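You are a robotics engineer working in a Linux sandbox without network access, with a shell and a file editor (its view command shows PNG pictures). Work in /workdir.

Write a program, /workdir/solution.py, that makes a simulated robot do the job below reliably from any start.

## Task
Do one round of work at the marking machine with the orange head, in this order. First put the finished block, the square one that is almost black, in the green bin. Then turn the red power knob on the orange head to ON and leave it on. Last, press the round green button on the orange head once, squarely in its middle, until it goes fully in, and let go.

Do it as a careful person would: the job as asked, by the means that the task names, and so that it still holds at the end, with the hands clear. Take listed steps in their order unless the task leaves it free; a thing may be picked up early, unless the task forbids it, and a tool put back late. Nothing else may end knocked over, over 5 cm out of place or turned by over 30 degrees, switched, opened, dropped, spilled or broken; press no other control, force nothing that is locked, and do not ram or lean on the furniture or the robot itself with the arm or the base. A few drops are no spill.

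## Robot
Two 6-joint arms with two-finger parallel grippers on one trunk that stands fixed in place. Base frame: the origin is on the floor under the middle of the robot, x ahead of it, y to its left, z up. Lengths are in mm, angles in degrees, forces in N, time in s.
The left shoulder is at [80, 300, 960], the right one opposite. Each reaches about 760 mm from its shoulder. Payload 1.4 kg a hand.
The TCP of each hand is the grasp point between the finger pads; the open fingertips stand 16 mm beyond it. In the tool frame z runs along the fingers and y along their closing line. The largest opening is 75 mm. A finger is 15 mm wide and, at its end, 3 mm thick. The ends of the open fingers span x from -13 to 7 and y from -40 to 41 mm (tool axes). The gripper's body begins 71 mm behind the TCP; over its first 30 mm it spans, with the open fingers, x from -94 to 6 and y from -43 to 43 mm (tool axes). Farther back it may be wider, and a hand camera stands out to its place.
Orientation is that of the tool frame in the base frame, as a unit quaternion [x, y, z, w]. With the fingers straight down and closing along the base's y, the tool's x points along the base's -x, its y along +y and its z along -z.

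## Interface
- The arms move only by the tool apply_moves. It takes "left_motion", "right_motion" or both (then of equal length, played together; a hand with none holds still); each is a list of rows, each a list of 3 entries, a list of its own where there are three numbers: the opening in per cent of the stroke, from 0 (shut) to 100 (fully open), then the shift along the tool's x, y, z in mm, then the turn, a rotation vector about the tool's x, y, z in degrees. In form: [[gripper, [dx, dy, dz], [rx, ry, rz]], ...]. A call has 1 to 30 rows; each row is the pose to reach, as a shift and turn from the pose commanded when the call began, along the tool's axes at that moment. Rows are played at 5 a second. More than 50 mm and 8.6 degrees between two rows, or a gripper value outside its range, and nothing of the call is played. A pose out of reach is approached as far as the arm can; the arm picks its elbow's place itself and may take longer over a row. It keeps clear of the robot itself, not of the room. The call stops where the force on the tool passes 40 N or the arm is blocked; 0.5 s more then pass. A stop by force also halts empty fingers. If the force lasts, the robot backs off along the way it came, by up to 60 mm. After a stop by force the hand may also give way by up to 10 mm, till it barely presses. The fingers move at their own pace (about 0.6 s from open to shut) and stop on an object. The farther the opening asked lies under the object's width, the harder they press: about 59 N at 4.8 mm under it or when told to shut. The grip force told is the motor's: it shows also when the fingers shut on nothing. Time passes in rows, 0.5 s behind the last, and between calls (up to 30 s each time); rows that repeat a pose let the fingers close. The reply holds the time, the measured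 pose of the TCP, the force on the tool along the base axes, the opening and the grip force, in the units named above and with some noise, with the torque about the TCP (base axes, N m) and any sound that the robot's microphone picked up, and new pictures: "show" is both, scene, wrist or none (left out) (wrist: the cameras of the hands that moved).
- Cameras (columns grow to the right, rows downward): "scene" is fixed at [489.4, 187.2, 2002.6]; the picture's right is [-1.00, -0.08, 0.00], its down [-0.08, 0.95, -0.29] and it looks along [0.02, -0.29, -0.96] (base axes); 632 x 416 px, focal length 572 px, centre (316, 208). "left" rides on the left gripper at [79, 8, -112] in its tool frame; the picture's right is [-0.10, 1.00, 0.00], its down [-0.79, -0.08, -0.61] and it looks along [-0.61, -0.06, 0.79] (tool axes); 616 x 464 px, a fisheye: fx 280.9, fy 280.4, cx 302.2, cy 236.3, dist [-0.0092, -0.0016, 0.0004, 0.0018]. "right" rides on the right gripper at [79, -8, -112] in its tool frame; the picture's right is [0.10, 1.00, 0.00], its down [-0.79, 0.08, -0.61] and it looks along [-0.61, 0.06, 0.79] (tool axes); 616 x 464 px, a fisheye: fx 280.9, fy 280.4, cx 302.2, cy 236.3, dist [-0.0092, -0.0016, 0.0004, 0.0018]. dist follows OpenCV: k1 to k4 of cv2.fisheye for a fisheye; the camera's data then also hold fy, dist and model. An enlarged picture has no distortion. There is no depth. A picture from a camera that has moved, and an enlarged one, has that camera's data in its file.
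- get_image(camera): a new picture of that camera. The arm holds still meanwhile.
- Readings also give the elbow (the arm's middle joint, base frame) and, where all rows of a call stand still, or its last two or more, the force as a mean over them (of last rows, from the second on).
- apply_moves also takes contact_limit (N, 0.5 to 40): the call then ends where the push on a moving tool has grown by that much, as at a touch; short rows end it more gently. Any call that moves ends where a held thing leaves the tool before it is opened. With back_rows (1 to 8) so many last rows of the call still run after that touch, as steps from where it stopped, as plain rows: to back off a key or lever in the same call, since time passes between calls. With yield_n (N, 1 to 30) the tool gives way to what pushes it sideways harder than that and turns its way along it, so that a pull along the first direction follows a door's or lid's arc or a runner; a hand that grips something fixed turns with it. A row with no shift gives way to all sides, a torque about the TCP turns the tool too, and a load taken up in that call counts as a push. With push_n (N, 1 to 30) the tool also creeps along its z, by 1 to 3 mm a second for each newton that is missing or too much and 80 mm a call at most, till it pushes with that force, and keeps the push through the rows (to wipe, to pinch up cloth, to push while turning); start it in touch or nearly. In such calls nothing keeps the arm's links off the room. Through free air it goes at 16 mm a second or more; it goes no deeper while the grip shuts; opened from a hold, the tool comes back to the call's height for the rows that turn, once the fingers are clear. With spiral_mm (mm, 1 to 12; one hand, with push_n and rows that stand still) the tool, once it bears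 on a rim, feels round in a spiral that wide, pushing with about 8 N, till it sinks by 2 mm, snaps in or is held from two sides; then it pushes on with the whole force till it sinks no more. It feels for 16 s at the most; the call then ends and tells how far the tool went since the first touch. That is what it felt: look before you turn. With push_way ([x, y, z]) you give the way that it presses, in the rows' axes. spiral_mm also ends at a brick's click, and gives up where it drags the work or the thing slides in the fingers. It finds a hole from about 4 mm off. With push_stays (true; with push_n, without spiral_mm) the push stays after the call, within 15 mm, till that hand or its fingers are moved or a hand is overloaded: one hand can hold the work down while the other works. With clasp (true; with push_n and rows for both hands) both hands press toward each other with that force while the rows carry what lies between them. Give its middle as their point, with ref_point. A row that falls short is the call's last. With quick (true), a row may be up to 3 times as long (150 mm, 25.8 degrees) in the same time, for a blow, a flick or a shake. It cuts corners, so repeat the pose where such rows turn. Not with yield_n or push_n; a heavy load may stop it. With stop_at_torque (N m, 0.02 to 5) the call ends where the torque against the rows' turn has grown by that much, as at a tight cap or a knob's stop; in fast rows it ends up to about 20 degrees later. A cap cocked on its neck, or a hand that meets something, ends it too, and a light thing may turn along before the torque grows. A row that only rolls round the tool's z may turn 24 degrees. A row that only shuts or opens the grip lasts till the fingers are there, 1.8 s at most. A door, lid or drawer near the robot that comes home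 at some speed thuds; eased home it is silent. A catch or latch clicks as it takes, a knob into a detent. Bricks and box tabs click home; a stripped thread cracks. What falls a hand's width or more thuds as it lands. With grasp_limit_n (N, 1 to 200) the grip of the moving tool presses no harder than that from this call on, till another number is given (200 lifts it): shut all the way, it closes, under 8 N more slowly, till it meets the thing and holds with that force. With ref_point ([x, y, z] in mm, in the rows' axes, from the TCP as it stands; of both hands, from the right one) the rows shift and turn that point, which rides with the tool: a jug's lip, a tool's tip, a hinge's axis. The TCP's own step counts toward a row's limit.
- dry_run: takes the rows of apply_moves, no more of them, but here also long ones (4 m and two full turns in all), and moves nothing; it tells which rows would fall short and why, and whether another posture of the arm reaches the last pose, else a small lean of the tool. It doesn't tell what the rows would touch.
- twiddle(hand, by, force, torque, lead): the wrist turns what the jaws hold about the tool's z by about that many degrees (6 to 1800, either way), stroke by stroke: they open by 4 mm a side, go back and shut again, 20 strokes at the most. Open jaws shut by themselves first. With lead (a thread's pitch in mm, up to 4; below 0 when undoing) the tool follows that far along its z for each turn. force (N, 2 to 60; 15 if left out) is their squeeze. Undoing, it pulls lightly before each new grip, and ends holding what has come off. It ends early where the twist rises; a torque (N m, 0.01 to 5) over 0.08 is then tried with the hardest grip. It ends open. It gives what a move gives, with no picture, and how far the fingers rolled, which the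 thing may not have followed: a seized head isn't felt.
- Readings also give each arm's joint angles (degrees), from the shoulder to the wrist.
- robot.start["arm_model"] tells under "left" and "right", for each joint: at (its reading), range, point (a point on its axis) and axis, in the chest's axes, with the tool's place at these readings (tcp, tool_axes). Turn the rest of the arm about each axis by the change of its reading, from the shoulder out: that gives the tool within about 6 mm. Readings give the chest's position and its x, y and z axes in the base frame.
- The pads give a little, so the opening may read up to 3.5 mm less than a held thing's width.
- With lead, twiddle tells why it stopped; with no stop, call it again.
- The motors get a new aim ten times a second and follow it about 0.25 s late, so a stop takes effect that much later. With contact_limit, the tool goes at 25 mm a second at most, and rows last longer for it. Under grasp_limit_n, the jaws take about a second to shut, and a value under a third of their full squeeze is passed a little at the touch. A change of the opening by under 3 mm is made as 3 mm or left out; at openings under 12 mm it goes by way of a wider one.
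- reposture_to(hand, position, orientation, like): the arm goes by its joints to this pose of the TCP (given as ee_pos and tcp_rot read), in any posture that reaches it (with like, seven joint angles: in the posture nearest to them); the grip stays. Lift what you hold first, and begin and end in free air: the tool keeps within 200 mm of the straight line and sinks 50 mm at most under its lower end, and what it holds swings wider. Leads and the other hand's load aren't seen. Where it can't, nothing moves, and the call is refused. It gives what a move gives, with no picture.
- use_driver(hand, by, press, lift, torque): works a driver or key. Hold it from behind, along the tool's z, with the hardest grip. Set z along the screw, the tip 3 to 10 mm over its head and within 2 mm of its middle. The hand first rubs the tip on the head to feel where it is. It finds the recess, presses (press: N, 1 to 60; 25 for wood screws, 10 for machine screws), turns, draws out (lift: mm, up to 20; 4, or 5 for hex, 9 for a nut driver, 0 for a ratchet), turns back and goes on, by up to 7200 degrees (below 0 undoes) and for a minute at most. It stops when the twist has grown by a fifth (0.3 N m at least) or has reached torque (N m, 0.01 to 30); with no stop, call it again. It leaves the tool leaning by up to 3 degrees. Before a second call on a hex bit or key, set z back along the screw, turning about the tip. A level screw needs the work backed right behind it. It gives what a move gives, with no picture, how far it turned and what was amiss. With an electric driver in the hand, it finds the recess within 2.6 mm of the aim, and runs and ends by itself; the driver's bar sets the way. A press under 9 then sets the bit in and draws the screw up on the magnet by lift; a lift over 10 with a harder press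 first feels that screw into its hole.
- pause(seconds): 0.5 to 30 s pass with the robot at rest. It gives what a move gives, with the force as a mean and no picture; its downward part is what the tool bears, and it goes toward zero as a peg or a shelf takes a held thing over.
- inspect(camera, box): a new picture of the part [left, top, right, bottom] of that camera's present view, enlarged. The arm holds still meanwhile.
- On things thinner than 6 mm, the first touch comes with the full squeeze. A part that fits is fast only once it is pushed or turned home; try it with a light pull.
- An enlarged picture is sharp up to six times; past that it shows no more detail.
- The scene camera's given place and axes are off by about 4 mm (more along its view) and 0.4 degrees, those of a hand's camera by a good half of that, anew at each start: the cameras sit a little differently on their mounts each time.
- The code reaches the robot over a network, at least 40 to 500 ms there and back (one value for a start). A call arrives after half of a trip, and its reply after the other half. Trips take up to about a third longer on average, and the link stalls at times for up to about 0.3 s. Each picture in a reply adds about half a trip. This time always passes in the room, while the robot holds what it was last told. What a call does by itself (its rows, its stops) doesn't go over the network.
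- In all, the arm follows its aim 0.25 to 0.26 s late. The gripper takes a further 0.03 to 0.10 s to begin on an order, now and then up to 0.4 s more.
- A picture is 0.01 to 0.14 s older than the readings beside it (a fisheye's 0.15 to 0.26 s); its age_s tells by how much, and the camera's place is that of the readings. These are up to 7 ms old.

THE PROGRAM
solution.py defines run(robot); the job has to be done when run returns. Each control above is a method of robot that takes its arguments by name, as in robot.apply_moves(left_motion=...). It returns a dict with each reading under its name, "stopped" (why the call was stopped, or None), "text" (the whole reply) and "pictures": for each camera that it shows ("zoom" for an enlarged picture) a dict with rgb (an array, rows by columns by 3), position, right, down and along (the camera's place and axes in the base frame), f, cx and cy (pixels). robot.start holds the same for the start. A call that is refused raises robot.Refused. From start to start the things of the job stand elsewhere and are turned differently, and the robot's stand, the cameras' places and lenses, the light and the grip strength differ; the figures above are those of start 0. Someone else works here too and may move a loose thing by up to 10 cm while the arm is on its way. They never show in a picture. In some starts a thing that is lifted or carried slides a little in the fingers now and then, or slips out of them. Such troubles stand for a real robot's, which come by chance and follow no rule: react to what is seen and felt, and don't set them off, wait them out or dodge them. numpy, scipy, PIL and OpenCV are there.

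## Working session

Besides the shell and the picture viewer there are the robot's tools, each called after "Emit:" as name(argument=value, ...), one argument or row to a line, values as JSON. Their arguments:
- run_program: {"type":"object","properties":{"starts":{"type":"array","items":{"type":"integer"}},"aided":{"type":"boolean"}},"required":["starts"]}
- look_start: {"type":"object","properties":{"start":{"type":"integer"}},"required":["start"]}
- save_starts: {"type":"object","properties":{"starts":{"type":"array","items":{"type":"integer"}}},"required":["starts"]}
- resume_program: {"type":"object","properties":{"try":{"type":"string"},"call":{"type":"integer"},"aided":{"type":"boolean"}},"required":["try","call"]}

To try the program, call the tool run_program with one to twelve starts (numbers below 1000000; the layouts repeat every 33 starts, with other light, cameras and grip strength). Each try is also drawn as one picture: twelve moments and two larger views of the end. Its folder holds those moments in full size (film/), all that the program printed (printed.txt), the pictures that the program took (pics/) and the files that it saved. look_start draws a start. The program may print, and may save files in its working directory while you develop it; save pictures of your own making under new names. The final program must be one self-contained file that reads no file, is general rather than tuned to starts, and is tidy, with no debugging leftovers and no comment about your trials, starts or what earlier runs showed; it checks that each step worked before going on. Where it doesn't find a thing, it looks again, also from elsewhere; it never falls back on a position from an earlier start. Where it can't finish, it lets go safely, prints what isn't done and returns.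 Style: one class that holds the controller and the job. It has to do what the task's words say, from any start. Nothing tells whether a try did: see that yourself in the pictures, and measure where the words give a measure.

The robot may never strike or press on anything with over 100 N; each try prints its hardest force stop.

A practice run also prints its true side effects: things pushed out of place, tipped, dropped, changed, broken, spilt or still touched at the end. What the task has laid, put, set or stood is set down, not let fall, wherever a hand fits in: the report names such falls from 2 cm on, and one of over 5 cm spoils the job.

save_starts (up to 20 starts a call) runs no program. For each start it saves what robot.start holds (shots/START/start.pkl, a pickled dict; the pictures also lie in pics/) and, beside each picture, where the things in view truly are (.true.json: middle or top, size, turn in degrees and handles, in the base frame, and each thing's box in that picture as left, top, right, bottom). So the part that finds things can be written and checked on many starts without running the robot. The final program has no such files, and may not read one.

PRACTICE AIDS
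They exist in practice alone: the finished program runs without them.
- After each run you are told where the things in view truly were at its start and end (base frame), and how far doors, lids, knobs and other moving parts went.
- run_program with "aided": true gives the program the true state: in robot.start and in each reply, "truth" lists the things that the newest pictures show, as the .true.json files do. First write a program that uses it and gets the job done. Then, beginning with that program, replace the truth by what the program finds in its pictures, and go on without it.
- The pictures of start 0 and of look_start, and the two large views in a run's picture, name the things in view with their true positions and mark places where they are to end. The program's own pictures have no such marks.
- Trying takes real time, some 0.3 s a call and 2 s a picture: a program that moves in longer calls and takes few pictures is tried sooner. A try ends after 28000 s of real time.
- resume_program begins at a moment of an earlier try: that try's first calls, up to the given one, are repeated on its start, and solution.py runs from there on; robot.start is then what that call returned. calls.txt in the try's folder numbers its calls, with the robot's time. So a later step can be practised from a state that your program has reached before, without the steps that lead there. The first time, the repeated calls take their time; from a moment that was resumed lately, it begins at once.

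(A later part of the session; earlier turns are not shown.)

Emit:
run_program(
  starts=[3,1,2,4],
  aided=true,
)

```text
start 3: the program ran to its end; ended at 124 s after 103 calls; force stops 0; side effects: none; picture: runs/009_start3/film.png
truly, at the start (base frame, mm): hardened sample middle [520.0, -4.0, 862.0], turned -153.0 degrees; pass bin top [780.0, -120.0, 852.0], turned 90.0 degrees; dot-peen marker power switch middle [656.0, 200.0, 1090.0], turned to 0.0 degrees (shut 0.0, open 90.0); dot-peen marker mark button middle [662.0, 100.0, 1080.0], slid to -0.0 (shut 0.0, open 5.0); annealed sample middle [740.0, -260.0, 862.0], turned 90.0 degrees; dot-peen marker stylus carriage middle [710.0, 150.0, 969.0], slid to 0.0 (shut -16.0, open 16.0); aluminium block middle [730.0, 150.0, 892.0], turned 90.0 degrees; anvil wipe middle [780.0, 450.0, 853.0], its own corners [[839.0, 368.0, 851.0], [841.0, 374.0, 853.0], [838.0, 375.0, 854.0], [833.0, 372.0, 856.0]], 27% lying open; pass bin middle [780.0, -120.0, 895.0], turned 90.0 degrees; hardness tester anvil middle [730.0, -550.0, 987.0], slid to 0.0 (shut 0.0, open 28.0)
truly, at the end (base frame, mm): hardened sample middle [735.0, -129.0, 865.0], turned 179.0 degrees; pass bin top [780.0, -120.0, 852.0], turned 90.0 degrees; dot-peen marker power switch middle [656.0, 200.0, 1090.0], turned to 90.0 degrees (shut 0.0, open 90.0); dot-peen marker mark button middle [662.0, 100.0, 1080.0], slid to -0.0 (shut 0.0, open 5.0); dot-peen marker stylus carriage middle [710.0, 150.0, 969.0], slid to 0.4 (shut -16.0, open 16.0); dot-peen marker pin middle [710.0, 150.0, 921.0], slid to 0.5 (shut 0.0, open 7.0); annealed sample middle [740.0, -260.0, 862.0], turned 90.0 degrees; hardness tester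 anvil middle [730.0, -550.0, 987.0], slid to 0.0 (shut 0.0, open 28.0); aluminium block middle [730.0, 150.0, 892.0], turned 90.0 degrees
truly, parts that move: dot-peen marker power switch turns from 0 (shut) to 90 (open) degrees: 0 at the start, 0 to 90 on the way, 90 at the end; dot-peen marker mark button slides from 0 (shut) to 5 (open) mm: -0 at the start, -0 to 5 on the way, -0 at the end; dot-peen marker stylus carriage slides from -16 (shut) to 16 (open) mm: 0 at the start, -9.2 to 9.5 on the way, 0.4 at the end; hardness tester anvil slides from 0 (shut) to 28 (open) mm: 0 at the start, 0 to 0 on the way, 0 at the end; hardness tester load lever turns from 0 (shut) to 70 (open) degrees: 0 at the start, 0 to 0 on the way, 0 at the end; dot-peen marker pin slides from 0 (shut) to 7 (open) mm: 0 at the start, 0 to 0.5 on the way, 0.5 at the end
Done: put the block in the bin.
Done: turn the power knob to ON.
Done: press the button.

start 1: the program ran to its end; ended at 167 s after 117 calls; force stops 0; side effects: none; picture: runs/009_start1/film.png
truly, at the start (base frame, mm): hardened sample middle [586.0, -192.0, 862.0], turned -1.0 degrees; pass bin top [780.0, -170.0, 852.0], turned 90.0 degrees; dot-peen marker power switch middle [656.0, 150.0, 1090.0], turned to 0.0 degrees (shut 0.0, open 90.0); dot-peen marker mark button middle [662.0, 50.0, 1080.0], slid to -0.0 (shut 0.0, open 5.0); annealed sample middle [740.0, -310.0, 862.0], turned 90.0 degrees; dot-peen marker stylus carriage middle [710.0, 100.0, 969.0], slid to 0.0 (shut -16.0, open 16.0); aluminium block middle [730.0, 100.0, 892.0], turned 90.0 degrees; pass bin middle [780.0, -170.0, 895.0], turned 90.0 degrees; anvil wipe middle [780.0, 400.0, 853.0], its own corners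 [[839.0, 318.0, 851.0], [841.0, 324.0, 853.0], [838.0, 325.0, 854.0], [833.0, 322.0, 856.0]], 27% lying open
truly, at the end (base frame, mm): hardened sample middle [724.0, -182.0, 865.0], turned 1.0 degrees; pass bin top [780.0, -170.0, 852.0], turned 90.0 degrees; dot-peen marker power switch middle [656.0, 150.0, 1090.0], turned to 89.4 degrees (shut 0.0, open 90.0); dot-peen marker mark button middle [662.0, 50.0, 1080.0], slid to -0.0 (shut 0.0, open 5.0); annealed sample middle [740.0, -310.0, 862.0], turned 90.0 degrees; dot-peen marker stylus carriage middle [710.0, 100.0, 969.0], slid to 0.4 (shut -16.0, open 16.0); dot-peen marker pin middle [710.0, 100.0, 921.0], slid to 0.5 (shut 0.0, open 7.0); pass bin middle [780.0, -170.0, 895.0], turned 90.0 degrees; aluminium block middle [730.0, 100.0, 892.0], turned 90.0 degrees; anvil wipe middle [780.0, 400.0, 853.0], its own corners [[839.0, 318.0, 851.0], [841.0, 324.0, 853.0], [838.0, 325.0, 854.0], [833.0, 322.0, 856.0]], 27% lying open; hardness tester anvil middle [730.0, -600.0, 987.0], slid to 0.0 (shut 0.0, open 28.0)
truly, parts that move: dot-peen marker power switch turns from 0 (shut) to 90 (open) degrees: 0 at the start, 0 to 90 on the way, 89.4 at the end; dot-peen marker mark button slides from 0 (shut) to 5 (open) mm: -0 at the start, -0 to 5 on the way, -0 at the end; dot-peen marker stylus carriage slides from -16 (shut) to 16 (open) mm: 0 at the start, -6.6 to 9.5 on the way, 0.4 at the end; hardness tester anvil slides from 0 (shut) to 28 (open) mm: 0 at the start, 0 to 0 on the way, 0 at the end; dot-peen marker pin slides from 0 (shut) to 7 (open) mm: 0 at the start, 0 to 5.1 on the way, 0.5 at the end; hardness tester load lever turns from 0 (shut) to 70 (open) degrees: 0 at the start, 0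 to 0 on the way, 0 at the end
Done: put the block in the bin.
Done: turn the power knob to ON.
Done: press the button.

start 2: the program ran to its end; ended at 192 s after 144 calls; force stops 0; side effects: none; picture: runs/009_start2/film.png
truly, at the start (base frame, mm): hardened sample middle [581.0, -113.0, 862.0], turned 57.0 degrees; pass bin top [780.0, -170.0, 852.0], turned 90.0 degrees; dot-peen marker power switch middle [656.0, 150.0, 1090.0], turned to 0.0 degrees (shut 0.0, open 90.0); dot-peen marker mark button middle [662.0, 50.0, 1080.0], slid to -0.0 (shut 0.0, open 5.0); annealed sample middle [740.0, -310.0, 862.0], turned 90.0 degrees; dot-peen marker stylus carriage middle [710.0, 100.0, 969.0], slid to 0.0 (shut -16.0, open 16.0); aluminium block middle [730.0, 100.0, 892.0], turned 90.0 degrees; pass bin middle [780.0, -170.0, 895.0], turned 90.0 degrees; anvil wipe middle [780.0, 400.0, 853.0], its own corners [[839.0, 318.0, 851.0], [841.0, 324.0, 853.0], [838.0, 325.0, 854.0], [833.0, 322.0, 856.0]], 27% lying open
truly, at the end (base frame, mm): hardened sample middle [736.0, -182.0, 865.0], turned -7.0 degrees; pass bin top [780.0, -170.0, 852.0], turned 90.0 degrees; dot-peen marker power switch middle [656.0, 150.0, 1090.0], turned to 90.0 degrees (shut 0.0, open 90.0); dot-peen marker mark button middle [662.0, 50.0, 1080.0], slid to -0.0 (shut 0.0, open 5.0); annealed sample middle [740.0, -310.0, 862.0], turned 90.0 degrees; dot-peen marker stylus carriage middle [710.0, 100.0, 969.0], slid to 0.4 (shut -16.0, open 16.0); dot-peen marker pin middle [710.0, 100.0, 921.0], slid to 0.5 (shut 0.0, open 7.0); hardness tester anvil middle [730.0, -600.0, 987.0], slid to 0.0 (shut 0.0, open 28.0); pass bin middle [780.0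, -170.0, 895.0], turned 90.0 degrees; aluminium block middle [730.0, 100.0, 892.0], turned 90.0 degrees
truly, parts that move: dot-peen marker power switch turns from 0 (shut) to 90 (open) degrees: 0 at the start, 0 to 90 on the way, 90 at the end; dot-peen marker mark button slides from 0 (shut) to 5 (open) mm: -0 at the start, -0 to 5 on the way, -0 at the end; dot-peen marker stylus carriage slides from -16 (shut) to 16 (open) mm: 0 at the start, -10.5 to 9.5 on the way, 0.4 at the end; hardness tester anvil slides from 0 (shut) to 28 (open) mm: 0 at the start, 0 to 0 on the way, 0 at the end; dot-peen marker pin slides from 0 (shut) to 7 (open) mm: 0 at the start, 0 to 5.6 on the way, 0.5 at the end; hardness tester load lever turns from 0 (shut) to 70 (open) degrees: 0 at the start, 0 to 0 on the way, 0 at the end
Done: put the block in the bin.
Done: turn the power knob to ON.
Done: press the button.

start 4: the program ran to its end; ended at 153 s after 94 calls; force stops 0; side effects: none; picture: runs/009_start4/film.png
truly, at the start (base frame, mm): hardened sample middle [527.0, -54.0, 862.0], turned 11.0 degrees; pass bin top [780.0, -170.0, 852.0], turned 90.0 degrees; dot-peen marker power switch middle [656.0, 150.0, 1090.0], turned to 0.0 degrees (shut 0.0, open 90.0); dot-peen marker mark button middle [662.0, 50.0, 1080.0], slid to -0.0 (shut 0.0, open 5.0); annealed sample middle [740.0, -310.0, 862.0], turned 90.0 degrees; dot-peen marker stylus carriage middle [710.0, 100.0, 969.0], slid to 0.0 (shut -16.0, open 16.0); aluminium block middle [730.0, 100.0, 892.0], turned 90.0 degrees; pass bin middle [780.0, -170.0, 895.0], turned 90.0 degrees; anvil wipe middle [780.0, 400.0, 853.0], its own corners [[839.0, 318.0, 851.0], [841.0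, 324.0, 853.0], [838.0, 325.0, 854.0], [833.0, 322.0, 856.0]], 27% lying open
truly, at the end (base frame, mm): hardened sample middle [735.0, -180.0, 865.0], turned 0.0 degrees; pass bin top [780.0, -170.0, 852.0], turned 90.0 degrees; dot-peen marker power switch middle [656.0, 150.0, 1090.0], turned to 90.0 degrees (shut 0.0, open 90.0); dot-peen marker mark button middle [662.0, 50.0, 1080.0], slid to -0.0 (shut 0.0, open 5.0); annealed sample middle [740.0, -310.0, 862.0], turned 90.0 degrees; dot-peen marker stylus carriage middle [710.0, 100.0, 969.0], slid to 0.4 (shut -16.0, open 16.0); dot-peen marker pin middle [710.0, 100.0, 921.0], slid to 0.5 (shut 0.0, open 7.0); hardness tester anvil middle [730.0, -600.0, 987.0], slid to 0.0 (shut 0.0, open 28.0); aluminium block middle [730.0, 100.0, 892.0], turned 90.0 degrees; pass bin middle [780.0, -170.0, 895.0], turned 90.0 degrees; anvil wipe middle [780.0, 400.0, 853.0], its own corners [[839.0, 318.0, 851.0], [841.0, 324.0, 853.0], [838.0, 325.0, 854.0], [833.0, 322.0, 856.0]], 27% lying open
truly, parts that move: dot-peen marker power switch turns from 0 (shut) to 90 (open) degrees: 0 at the start, 0 to 90 on the way, 90 at the end; dot-peen marker mark button slides from 0 (shut) to 5 (open) mm: -0 at the start, -0 to 5 on the way, -0 at the end; dot-peen marker stylus carriage slides from -16 (shut) to 16 (open) mm: 0 at the start, -9.7 to 9.5 on the way, 0.4 at the end; hardness tester anvil slides from 0 (shut) to 28 (open) mm: 0 at the start, 0 to 0 on the way, 0 at the end; hardness tester load lever turns from 0 (shut) to 70 (open) degrees: 0 at the start, 0 to 0 on the way, 0 at the end; dot-peen marker pin slides from 0 (shut) to 7 (open) mm: 0 at the start, 0 to 5.3 on the way, 0.5 at the end
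Done: put the block in the bin.
Done: turn the power knob to ON.
Done: press the button.
```

```bash
cd /workdir && cat src/c_job.py
```

```text
class MarkingRound:
    """The controller and the job. The right hand takes the block, the left works the machine.

    A step that can't be finished raises RuntimeError.
    """

    def __init__(self, robot):
        self.robot = robot
        self.readings = dict(robot.start)
        hands = ("left", "right")
        self.aim = {hand: self.read_pose(hand) for hand in hands}  # the pose last commanded
        self.error = {hand: np.zeros(6) for hand in hands}  # from the read pose to the true one
        self.opening = {hand: FULL_GAP for hand in hands}
        self.mount = {hand: inv(self.read_pose(hand)) @ camera_pose(robot.start["pictures"][hand])
                      for hand in hands}
        self.mount_checked = set()
        self.shoulder = {hand: np.array([*robot.start["arm_model"][hand]["point"][0][:2], 0.0])
                         + robot.start["chest position"] for hand in hands}
        self.machine = self.bin = self.block = None
        self.held = None  # the block's pose in the right tool's frame while it is held
        self.left_over_bin = False  # whether the block was over the bin when it last left the hand
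        self.blocked_headings = []

    # The arms

    def call(self, control, **arguments):
        reply = getattr(self.robot, control)(**arguments)
        self.readings.update(reply)
        return reply

    def read_pose(self, hand):
        turn = Rotation.from_quat(self.readings[f"{hand}_tcp_rot"]).as_rotvec(degrees=True)
        return pose_of(self.readings[f"{hand}_ee_pos"], turn)

    def pose(self, hand):
        return nudged(self.read_pose(hand), self.error[hand])

    def gap(self, hand):
        return self.readings[f"{hand}_finger_gap"]

    def stretch(self, hand, pose):
        """The distance from the shoulder to the wrist when the hand is at a true pose."""
        pose = nudged(pose, -self.error[hand])
        wrist = apply(pose, WRIST_IN_TOOL) - self.shoulder[hand]
        out = np.array([*wrist[:2], 0.0]) / norm(wrist[:2])
        link = out * (pose[:3, 2] @ out) + (0, 0, pose[2, 2])
        return norm(wrist - WRIST_LINK * link / norm(link) - SHOULDER_OFFSET * out)

    def stretched(self, hand, pose, stretch=None, out=None):
        """The pose shifted level, along out or from the shoulder, until the arm has that stretch;
        with none given, until the arm reaches it."""
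        if out is None:
            out = (pose[:3, 3] - self.shoulder[hand]) * (1, 1, 0)
        stretch = stretch or min(self.stretch(hand, pose), LONGEST_STRETCH)
        for _ in range(5):
            pose = shifted(pose, out / norm(out) * (stretch - self.stretch(hand, pose)))
        return pose

    def play(self, hand, aims, **options):
        """Sends the aims as rows. Returns whether all of them ran."""
        back, lead = inv(self.aim[hand]), change_between(self.read_pose(hand), self.aim[hand])
        rows = [[100 * self.opening[hand] / FULL_GAP, (back @ aim)[:3, 3].tolist(), turn_of(back @ aim).tolist()]
                for aim in aims]
        reply = self.call("apply_moves", **{f"{hand}_motion": rows}, **options)
        if reply["stopped"]:
            self.aim[hand] = self.read_pose(hand)
        elif "out of reach" in reply["text"]:
            self.aim[hand] = nudged(self.read_pose(hand), lead)
        else:
            self.aim[hand] = aims[-1]
            return True
        return False

    def move(self, hand, target, stretch=None):
        """Goes straight toward a true pose, aiming past it by as much as the arm now hangs behind.

        A nearly straight arm dips whenever its stretch is shortened, so that can be kept fixed.
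        """
        error = self.error[hand]
        start = nudged(self.aim[hand], error)
        end = self.stretched(hand, nudged(start, change_between(self.pose(hand), target)), stretch)
        change = change_between(start, end)
        step = 15 if norm(change[:3]) < 150 else 30
        count = min(int(max(norm(change[:3]) / step, norm(change[3:]) / 6)) + 1, 29)
        aims = [nudged(self.stretched(hand, nudged(start, change * (k + 1) / count)), -error) for k in range(count)]
        return self.play(hand, aims + aims[-1:])

    def is_at(self, hand, target, tolerance):
        miss = change_between(self.pose(hand), target)
        return norm(miss[:3]) < tolerance and norm(miss[3:]) < max(tolerance / 2, 1.5)

    def settle(self, hand, target, tolerance, tries=6, stretch=None):
        """Moves again and again, since friction leaves the arm short, but doesn't lean on what
        blocks it. Returns whether it got about there."""
        target, in_vain = self.stretched(hand, target), 0.0
        for _ in range(tries):
            before = self.pose(hand)[:3, 3]
            if self.is_at(hand, target, tolerance) or in_vain > 25 or not self.move(hand, target, stretch):
                break
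            stuck = norm(self.pose(hand)[:3, 3] - before) < 2
            in_vain = in_vain + norm(target[:3, 3] - before) if stuck else 0.0
        return self.is_at(hand, target, tolerance + 2)

    def travel(self, hand, target):
        if not self.settle(hand, target, 18.0, tries=4):
            raise RuntimeError(f"the {hand} arm was held up on its way")

    def go_to_lookout(self, hand, number=0):
        """Takes the hand to a place before the bench from where its camera overlooks it."""
        x, y, z, tilt, heading = LOOKOUTS[number]
        side = 1 if hand == "left" else -1
        if self.pose(hand)[2, 3] < BENCH_HEIGHT + BIN_RIM:
            self.travel(hand, before_grip(self.pose(hand), 100))
        self.travel(hand, tool_pose((x, side * y, z), tilt, side * heading))

    def set_opening(self, hand, opening):
        opening = float(np.clip(opening, 0, FULL_GAP))
        if opening != self.opening[hand]:
            self.opening[hand] = opening
            self.play(hand, [self.aim[hand]] * 3)

    def hand_shape(self, hand, gap):
        """The fingers and the body, then the camera's stick and the camera, in the tool's frame."""
        x, y, z = self.mount[hand][:3, 3]
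        camera = [box((-10, x), (y - 6, y + 6), (z - 14, z - 3)),
                  box((x - 8, x + 22), (y - 13, y + 13), (z - 24, z + 6))]
        return fingers(round(gap)) + HAND_BODY + camera

    # Looking

    def picture(self, camera, around=None):
        """A new picture with the camera's true pose, enlarged around some points if they are given."""
        view = dict(self.robot.start["pictures"][camera])
        if camera == "scene":
            known = {"pose": camera_pose(view), "lean": 0.0}
        else:
            known = {"pose": self.pose(camera) @ self.mount[camera], "lean": 2.0}
        if around is None:
            return {**self.call("get_image", camera=camera)["pictures"][camera], **known}
        size = np.array(view["rgb"].shape[1::-1])
        pixels = pixels_of({**view, **known}, around).clip(0, size)
        half = np.clip(np.ptp(pixels, axis=0).max() / 2 + 45, 120 if camera == "scene" else 50, 175)
        middle = ((pixels.min(axis=0) + pixels.max(axis=0)) / 2).clip(half, size - half)
        part = [int(edge) for edge in (*(middle - half), *(middle + half))]
        return {**self.call("inspect", camera=camera, box=part)["pictures"]["zoom"], **known}

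    def in_the_way(self, camera):
        """The robot's own parts that may hide something from a camera, in the base frame."""
        shape = []
        for hand in ("left", "right"):
            own = self.hand_shape(hand, self.gap(hand))
            shape += placed(self.pose(hand), own[:-2] if camera == hand else own)
        if self.held is not None:
            shape += placed(self.pose("right") @ self.held, BLOCK)
        return shape

    def look_for(self, find, hand):
        """Looks with the scene camera, then from further places with it and the hand's camera."""
        found = find("scene")
        for number in range(len(LOOKOUTS)):
            if found is None:
                self.go_to_lookout(hand, number)
                found = find("scene")
            if found is None:
                found = find(hand)
        return found

    def search(self, what, find, hand):
        found = self.look_for(find, hand)
        if found is None:
            raise RuntimeError(f"{what} isn't in sight")
        return found

    def find_machine(self, camera):
        picture = self.picture(camera)
        orange = (colour_map(picture, "orange") > 0.55).astype(np.uint8)
        patch = largest_patch(cv2.morphologyEx(orange, cv2.MORPH_OPEN, np.ones((5, 5))))
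        if len(patch) < 300:
            return None
        head, height = corners_of(HEAD), BENCH_HEIGHT + KNOB_ABOVE_BENCH
        if camera == "scene":
            middle, sides = rectangle_guesses(picture, patch, height + 40)
        else:
            middle, sides = standing_guess(picture, patch, *np.ptp(head, axis=0)[[2, 0]]), []
        facing = heading_of(middle)
        headings = [facing - 15, facing + 15] + [h for h in sides if abs(wrapped(h - facing)) < 45]
        guesses = [pose_of((*middle, height), (0, 0, h)) @ pose_of(-head.mean(axis=0) * (1, 1, 0)) for h in headings]
        pose, share = fit_standing(picture, {"orange": HEAD}, guesses, (40, 10, 15), 70, self.in_the_way(camera))
        return pose if share > 0.45 else None

    def find_bin(self, camera):
        picture = self.picture(camera)
        patch = largest_patch(colour_map(picture, "green") > 0.24)
        if len(patch) < 300:
            return None
        middle, headings = rectangle_guesses(picture, patch, BENCH_HEIGHT + 55)
        if camera == "scene":
            picture = self.picture(camera, on_level(picture, patch, BENCH_HEIGHT))
        guesses = [pose_of((*middle, BENCH_HEIGHT), (0, 0, h)) for h in headings]
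        hidden = self.in_the_way(camera) + placed(self.machine, HEAD)
        pose, share = fit_standing(picture, {"green": BIN}, guesses, (30, 10, 10), 40, hidden)
        return pose if share > 0.5 else None

    def find_block(self, camera):
        """The darkest square block on the bench near the bin, if it is almost black."""
        if camera != "scene":
            self.sight_bin()
        picture = self.picture(camera)
        hidden = self.in_the_way(camera) + placed(self.bin, BIN) + placed(self.machine, HEAD)
        spots = dark_spots(picture, self.bin[2, 3] + BLOCK_HEIGHT / 2, self.bin[:2, 3] * (0.8, 1), 380)
        best, darkest = None, 0.43
        for spot in spots[~is_hidden(picture, spots, hidden) & (spots[:, 0] > 400)][:4]:
            close = self.picture(camera, apply(pose_of(spot), corners_of(BLOCK)))
            pose, share = fit_block(close, spot, 5, 15, hidden)
            dark = darkness(close, pose) if share > 0.5 else np.inf
            if dark < darkest:
                best, darkest = pose, dark
                if share > 0.65 and dark < 0.35:
                    break
        return best

    def sees_block_in_bin(self):
        """Whether something dark of the block's size covers the bin's green floor."""
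        floor = apply(self.bin, list(product(np.arange(-126, 100, 3), np.arange(-78, 79, 3), [BIN_FLOOR + 15])))
        picture = self.picture("scene", floor)
        hidden = self.in_the_way("scene") + placed(self.bin, BIN_WALLS) + placed(self.machine, HEAD)
        pixels = pixels_of(picture, floor[~is_hidden(picture, floor, hidden)])
        green = sample(colour_map(picture, "green"), pixels)
        black = (green < 0.14) & (sample(picture["rgb"].max(axis=2), pixels) < 90)
        return 0.25 < black.sum() * 3 ** 2 / BLOCK_WIDTH ** 2 < 2.0

    def check_mount(self, hand):
        """Finds where the camera truly sits on the hand, from the open fingertips in its picture."""
        if hand in self.mount_checked or self.gap(hand) < 30:
            return
        mount, shape = self.mount[hand], fingers(round(self.gap(hand)))
        picture = self.picture(hand, apply(self.pose(hand), corners_of(shape[:2])))
        change, share = fit_outline(picture, {"dark": shape[:2]}, lambda change: inv(nudged(mount, change)),
                                    (3, 3, 3, 0, 0, 0), picture["f"] / 25, placed(inv(mount), shape[2:]))
        if share > 0.65 and norm(change) < 10:
            self.mount[hand] = nudged(mount, change)
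            self.mount_checked.add(hand)

    def sight(self, hand, picture, parts, pose, share_needed=0.55):
        """Fits the hand's true pose to a thing of known pose in its camera's picture. Returns how
        well it fits, or 0 if the thing isn't there."""
        guess, mount = picture["pose"] @ inv(self.mount[hand]), self.mount[hand]
        hidden = placed(inv(self.pose(hand) @ mount), self.in_the_way(hand))
        change, share = fit_outline(picture, parts, lambda change: inv(nudged(guess, change) @ mount) @ pose,
                                    (15, 15, 15, 3, 3, 3), 0.2 * picture["f"], hidden)
        error = change_between(self.read_pose(hand), nudged(guess, change))
        if share < share_needed or norm(error[:3]) > 45 or norm(error[3:]) > 12:
            return 0.0
        self.error[hand] = error
        return share

    def sight_block(self):
        picture = self.picture("right", apply(self.block, corners_of(BLOCK)))
        return self.sight("right", picture, {"dark": BLOCK}, self.block)

    def sight_held_block(self, picture):
        """Finds where the block now sits between the fingers."""
        view, held = inv(self.mount["right"]), self.held
        hand = placed(view, self.hand_shape("right", self.gap("right"))[:-2])
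        change, share = fit_outline(picture, {"dark": BLOCK}, lambda change: view @ nudged(held, change),
                                    (8, 2, 8, 2, 10, 2), picture["f"] / 8, hand)
        if share > 0.55:
            self.held = nudged(held, change)

    def sight_bin(self):
        """Checks the right hand against the bin, whose two ends look alike from above."""
        picture = self.picture("right")
        if self.is_holding():
            self.sight_held_block(picture)
        fits = []
        for pose in (self.bin, self.bin @ pose_of(turn=(0, 0, 180))):
            fits.append((self.sight("right", picture, {"green": BIN}, pose), pose, self.error["right"]))
            if fits[-1][0] > 0.75:
                break
        share, self.bin, self.error["right"] = max(fits, key=lambda fit: fit[0])
        return share

    def sight_panel(self):
        """Checks the left hand against the machine's panel. Returns the picture, or None."""
        picture = self.picture("left", apply(self.machine, list(product([0], (-150, 50), (-90, 60)))))
        if not self.sight("left", picture, PANEL, self.machine, 0.4):
            return None
        return {**picture, "pose": self.pose("left") @ self.mount["left"]}

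    # The block

    def plan_grip(self):
        """The pose and opening that keep the fingers clearest of the block and what stands by it."""
        obstacles = placed(self.bin, BIN_WALLS) + placed(self.machine, MACHINE_BULK)
        corners = apply(self.block, corners_of(BLOCK))
        place = (*self.block[:2, 3], corners[:, 2].max() - 5.5)
        outward = heading_of(place - self.shoulder["right"])
        grips = []
        for heading, opening in product(heading_of(self.block[:3, 0]) + np.arange(0, 360, 90), (FULL_GAP, 66, 60, 56)):
            askew = abs(wrapped(heading - outward))
            if askew > 80:
                continue
            frame, shape = pose_of(place, (0, 0, heading)), self.hand_shape("right", opening)
            spare = (opening - np.ptp(apply(inv(frame), corners)[:, 1])) / 2
            points, camera = edge_points(shape), corners_of(shape[-1:])
            setbacks = sum(abs(wrapped(heading - blocked)) < 30 for blocked in self.blocked_headings)
            for tilt, ahead, aside in product((30, 35, 40, 45, 50), (4, -2, -8, -14), (-spare / 3, 0, spare / 3)):
                pose = frame @ tool_pose((ahead, aside, 0), tilt)
                stretch = self.stretch("right", pose)
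                room = min(clearance(apply(pose, points), obstacles), 1.5 * (spare - abs(aside)), 12,
                           apply(pose, camera)[:, 2].min() - corners[:, 2].min() - 8)
                awkward = (askew / 25 + abs(tilt - 35) / 5 + abs(ahead + 2) / 6 + abs(aside) / 3
                           + max(0.0, stretch - 485) / 8 + 4 * setbacks - opening / 100)
                if room > -1 and stretch < LONGEST_STRETCH - 5:
                    grips.append(SimpleNamespace(score=room - awkward, pose=pose, opening=opening, heading=heading))
        if not grips:
            raise RuntimeError("the hand can't get at the block")
        return max(grips, key=lambda grip: grip.score)

    def reach_for_block(self):
        """Brings the fingers round the block, looking on the way. False if the block isn't where
        it was or the fingers meet something."""
        self.travel("right", before_grip(self.plan_grip().pose, 100))
        self.check_mount("right")
        if self.sight_bin():
            picture = self.picture("right", apply(self.block, 1.5 * corners_of(BLOCK)))
            middle = (*self.block[:2, 3], self.bin[2, 3] + BLOCK_HEIGHT / 2)
            block, share = fit_block(picture, middle, 10, 35, self.in_the_way("right"))
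            if share < 0.55:
                return False
            self.block = block
        elif (seen := self.find_bin("scene")) is not None:
            self.bin = seen
        grip = self.plan_grip()
        self.set_opening("right", grip.opening)
        for distance, tolerance in ((80, 8.0), (48, 3.0), (27, 1.5), (0, 2.0)):
            if not self.settle("right", before_grip(grip.pose, distance), tolerance):
                self.blocked_headings.append(grip.heading)
                return False
            if not self.sight_block():
                return False
        return self.settle("right", grip.pose, 3.0)

    def pick_block(self):
        """Grips the block and lifts it clear of the bench. Returns whether it is in the hand."""
        if self.reach_for_block():
            self.set_opening("right", 0)
            grip = self.pose("right")
            self.held = inv(grip) @ self.block
            self.held[1, 3] = 0.0
            if self.is_holding():
                self.settle("right", shifted(grip, (0, 0, 35)), 15.0)
        return self.is_holding()

    def is_holding(self):
        if self.held is not None and not BLOCK_HEIGHT - 6 < self.gap("right") < BLOCK_WIDTH + 4:
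            self.part_with_block()
        return self.held is not None

    def part_with_block(self):
        self.left_over_bin = self.is_over_bin(self.pose("right"))
        self.held = None

    def is_over_bin(self, pose):
        """Whether the held block would be within the bin's walls with the hand at that pose."""
        return (abs(apply(inv(self.bin) @ pose @ self.held, corners_of(BLOCK))[:, :2]) < (134, 88)).all()

    def height_over_floor(self, pose):
        """How far the held block would be over the bin's floor with the hand at that pose."""
        return apply(pose @ self.held, corners_of(BLOCK))[:, 2].min() - self.bin[2, 3] - BIN_FLOOR

    def plan_way_in(self):
        """The way from over the rim down into the bin, at one tilt and one stretch of the arm and
        clear of the walls, that brings the block lowest."""
        outward = heading_of(self.bin[:3, 3] - self.shoulder["right"])
        frame = self.bin @ pose_of(turn=(0, 0, 90 * round((outward - heading_of(self.bin[:3, 0])) / 90)))
        forward, walls = frame[:3, 0], placed(self.bin, BIN_WALLS)
        points = edge_points(self.hand_shape("right", self.gap("right") + 8) + placed(self.held, BLOCK))
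        side = 10 * np.sign(apply(inv(frame), self.shoulder["right"])[1])
        ways = []
        for stretch, tilt in product(LONGEST_STRETCH - np.array([0, 30, 60]), range(36, 74, 2)):
            pose, poses, least_room = frame @ tool_pose((-60, side, 0), tilt), [], 15.0
            for height in (BIN_RIM + 30, *np.arange(BIN_RIM, -1, -3)):
                pose = shifted(pose, (0, 0, height - self.height_over_floor(pose)))
                pose = self.stretched("right", pose, stretch - 1, forward)
                room = clearance(apply(pose, points), walls)
                if room < 4.5:
                    break
                poses.append(pose)
                least_room = min(least_room, room)
            if poses and self.is_over_bin(poses[-1]):
                ways.append(SimpleNamespace(top=poses[0], steps=poses[:0:-9][::-1], end=poses[-1], stretch=stretch,
                                            forward=forward, cost=(poses[-1] @ self.held)[2, 3] - least_room / 2))
        if not ways:
            raise RuntimeError("the hand can't get into the bin")
        return min(ways, key=lambda way: way.cost)

    def carry_to_bin(self):
        """Carries the block to just over the bin's rim, looking from before the bin and from there.
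        Returns the way in, or None if the block is lost."""
        way, here = self.plan_way_in(), self.pose("right")
        self.settle("right", shifted(here, (0, 0, way.top[2, 3] + 5 - here[2, 3])), 15.0)
        looks = 0
        for _ in range(5):
            if self.is_holding() and looks == 0:
                self.settle("right", shifted(way.top, (0, 0, 5) - 100 * way.forward), 10.0)
            elif self.is_holding():
                self.settle("right", way.top, 8.0, stretch=way.stretch)
            if not self.is_holding():
                return None
            if self.sight_bin():
                looks += 1
            else:
                self.bin, looks = self.search("the bin", self.find_bin, "right"), 0
            if self.is_holding():
                way = self.plan_way_in()
                if looks == 2:
                    return way
        raise RuntimeError("the bin can't be made out from the hand")

    def set_down(self, way):
        """Lowers the block along the way, lets go if it got down, and takes the hand out of the bin."""
        for pose in (way.top, *way.steps):
            self.settle("right", pose, 5.0, tries=3, stretch=way.stretch)
            if not (self.is_holding() and self.is_at("right", pose, 15.0)):
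                break
        else:
            self.settle("right", shifted(way.end, (0, 0, -3)), 3.0, tries=2, stretch=way.stretch)
        if self.is_holding() and self.is_over_bin(self.pose("right")):
            if self.height_over_floor(self.pose("right")) < self.height_over_floor(way.end) + 12:
                self.part_with_block()
                self.set_opening("right", self.gap("right") + 10)
        self.settle("right", shifted(way.top, (0, 0, 10)), 15.0, stretch=way.stretch)

    def put_block_in_bin(self):
        self.machine = self.search("the machine", self.find_machine, "left")
        self.go_to_lookout("right")
        self.check_mount("right")
        for attempt in range(8):
            self.bin = self.search("the bin", self.find_bin, "right")
            if attempt and self.sees_block_in_bin():
                return
            block = self.look_for(self.find_block, "right")
            if block is None and self.left_over_bin:
                return  # It went into the bin, isn't on the bench, and is hidden by a wall.
            if block is None:
                raise RuntimeError("the block isn't in sight")
            self.block, self.left_over_bin = block, False
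            self.pick_block()
            for _ in range(3):
                if self.is_holding() and (way := self.carry_to_bin()):
                    self.set_down(way)
            if self.is_holding():
                break
            self.go_to_lookout("right")
            self.set_opening("right", FULL_GAP)
        raise RuntimeError("the block could not be got into the bin")

    # The machine

    def at_panel(self, point, roll=0.0):
        """The left hand square to the panel, with the fingers' end at a point of the machine."""
        return self.machine @ tool_pose(point, 90) @ pose_of(turn=(0, 0, roll)) @ pose_of(-FINGER_END)

    def close_in(self, point, stages, roll=0.0):
        """Takes the fingers' end toward a point of the panel in stages of (distance, tolerance),
        looking between them. Returns whether it got to the last."""
        for stage, (distance, tolerance) in enumerate(stages):
            if stage and self.sight_panel() is None:
                return False
            arrived = self.settle("left", self.at_panel(np.subtract(point, (distance, 0, 0)), roll), tolerance)
        return arrived

    def back_off_panel(self):
        self.settle("left", shifted(self.pose("left"), -55 * self.machine[:3, 0]), 15.0)

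    def read_knob(self):
        """The knob's angle, looked at from a little way off."""
        for point in ((-95, -20, 35), (-130, 10, 60), (-150, -50, 0)):
            self.travel("left", self.at_panel(point))
            self.check_mount("left")
            picture = self.sight_panel()
            angle = None if picture is None else knob_angle(picture, self.machine)
            if angle is not None:
                return angle
        raise RuntimeError("the knob's setting can't be seen")

    def turn_knob(self, angle):
        """Grips the bar, which stands at that angle, turns it to ON and lets go."""
        self.set_opening("left", 46)
        if self.close_in((KNOB_TOP, 0, 0), ((25, 3.0), (8, 2.0), (-17, 1.5)), angle):
            self.set_opening("left", 0)
            if abs(self.gap("left") - KNOB_BAR_WIDTH) < 5:
                turn = KNOB_ON + 4 - angle
                rolls = [*np.linspace(0, turn, int(turn / 6) + 2), turn]
                self.play("left", [self.aim["left"] @ pose_of(turn=(0, 0, roll)) for roll in rolls])
            self.set_opening("left", 46)
        self.back_off_panel()

    def switch_on(self):
        self.go_to_lookout("left")
        self.check_mount("left")
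        for _ in range(5):
            angle = self.read_knob()
            if angle > KNOB_ON - 10:
                return
            self.turn_knob(angle)
        raise RuntimeError("the knob doesn't stay at ON")

    def press_button(self):
        """Pushes in rising stages without letting up, until one stage after the button has clicked."""
        self.set_opening("left", 0)
        for _ in range(4):
            if (self.close_in(BUTTON_FACE, ((40, 3.0), (18, 1.5), (7, 1.2), (4, 1.0)))
                    and self.is_at("left", self.at_panel(BUTTON_FACE - (4, 0, 0)), 2.0)):
                break
            self.back_off_panel()
        else:
            raise RuntimeError("the fingers can't be lined up with the button")
        clicked = False
        for force in (12, 18, 24, 30):
            self.play("left", [self.aim["left"]] * 10, push_n=force, push_stays=True)
            if clicked:
                break
            clicked = "click" in self.readings["text"]
        self.sight_panel()
        depth = apply(inv(self.machine) @ self.pose("left"), FINGER_END)[0] - BUTTON_FACE[0]
        self.back_off_panel()
        if not clicked and depth < BUTTON_STROKE - 1:
            raise RuntimeError("the button didn't go fully in")
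        if self.read_knob() < KNOB_ON - 15:
            raise RuntimeError("the knob is no longer at ON")
        self.go_to_lookout("left")

    # The round

    def let_go(self):
        """Puts a held block back where it lay and takes the hands clear."""
        if self.is_holding():
            rest, height = self.block @ inv(self.held), self.bin[2, 3] + BIN_RIM + 60
            for pose in (self.pose("right"), rest):
                self.settle("right", shifted(pose, (0, 0, height - pose[2, 3])), 15.0)
            self.settle("right", rest, 3.0)
        for hand in ("left", "right"):
            self.set_opening(hand, max(self.opening[hand], self.gap(hand) + 15))
            if self.pose(hand)[0, 3] > LOOKOUTS[0][0] + 50:
                self.settle(hand, self.pose(hand) @ pose_of((0, 0, -80)), 15.0)

    def run(self):
        steps = [("put the block in the bin", self.put_block_in_bin),
                 ("turn the power knob to ON", self.switch_on),
                 ("press the button", self.press_button)]
        for done, (name, step) in enumerate(steps):
            try:
                step()
            except (RuntimeError, self.robot.Refused) as reason:
                print(f"Not done: {'; '.join(name for name, _ in steps[done:])} ({reason}).")
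                with suppress(self.robot.Refused):
                    self.let_go()
                return
            print(f"Done: {name}.")


def run(robot):
    MarkingRound(robot).run()
```

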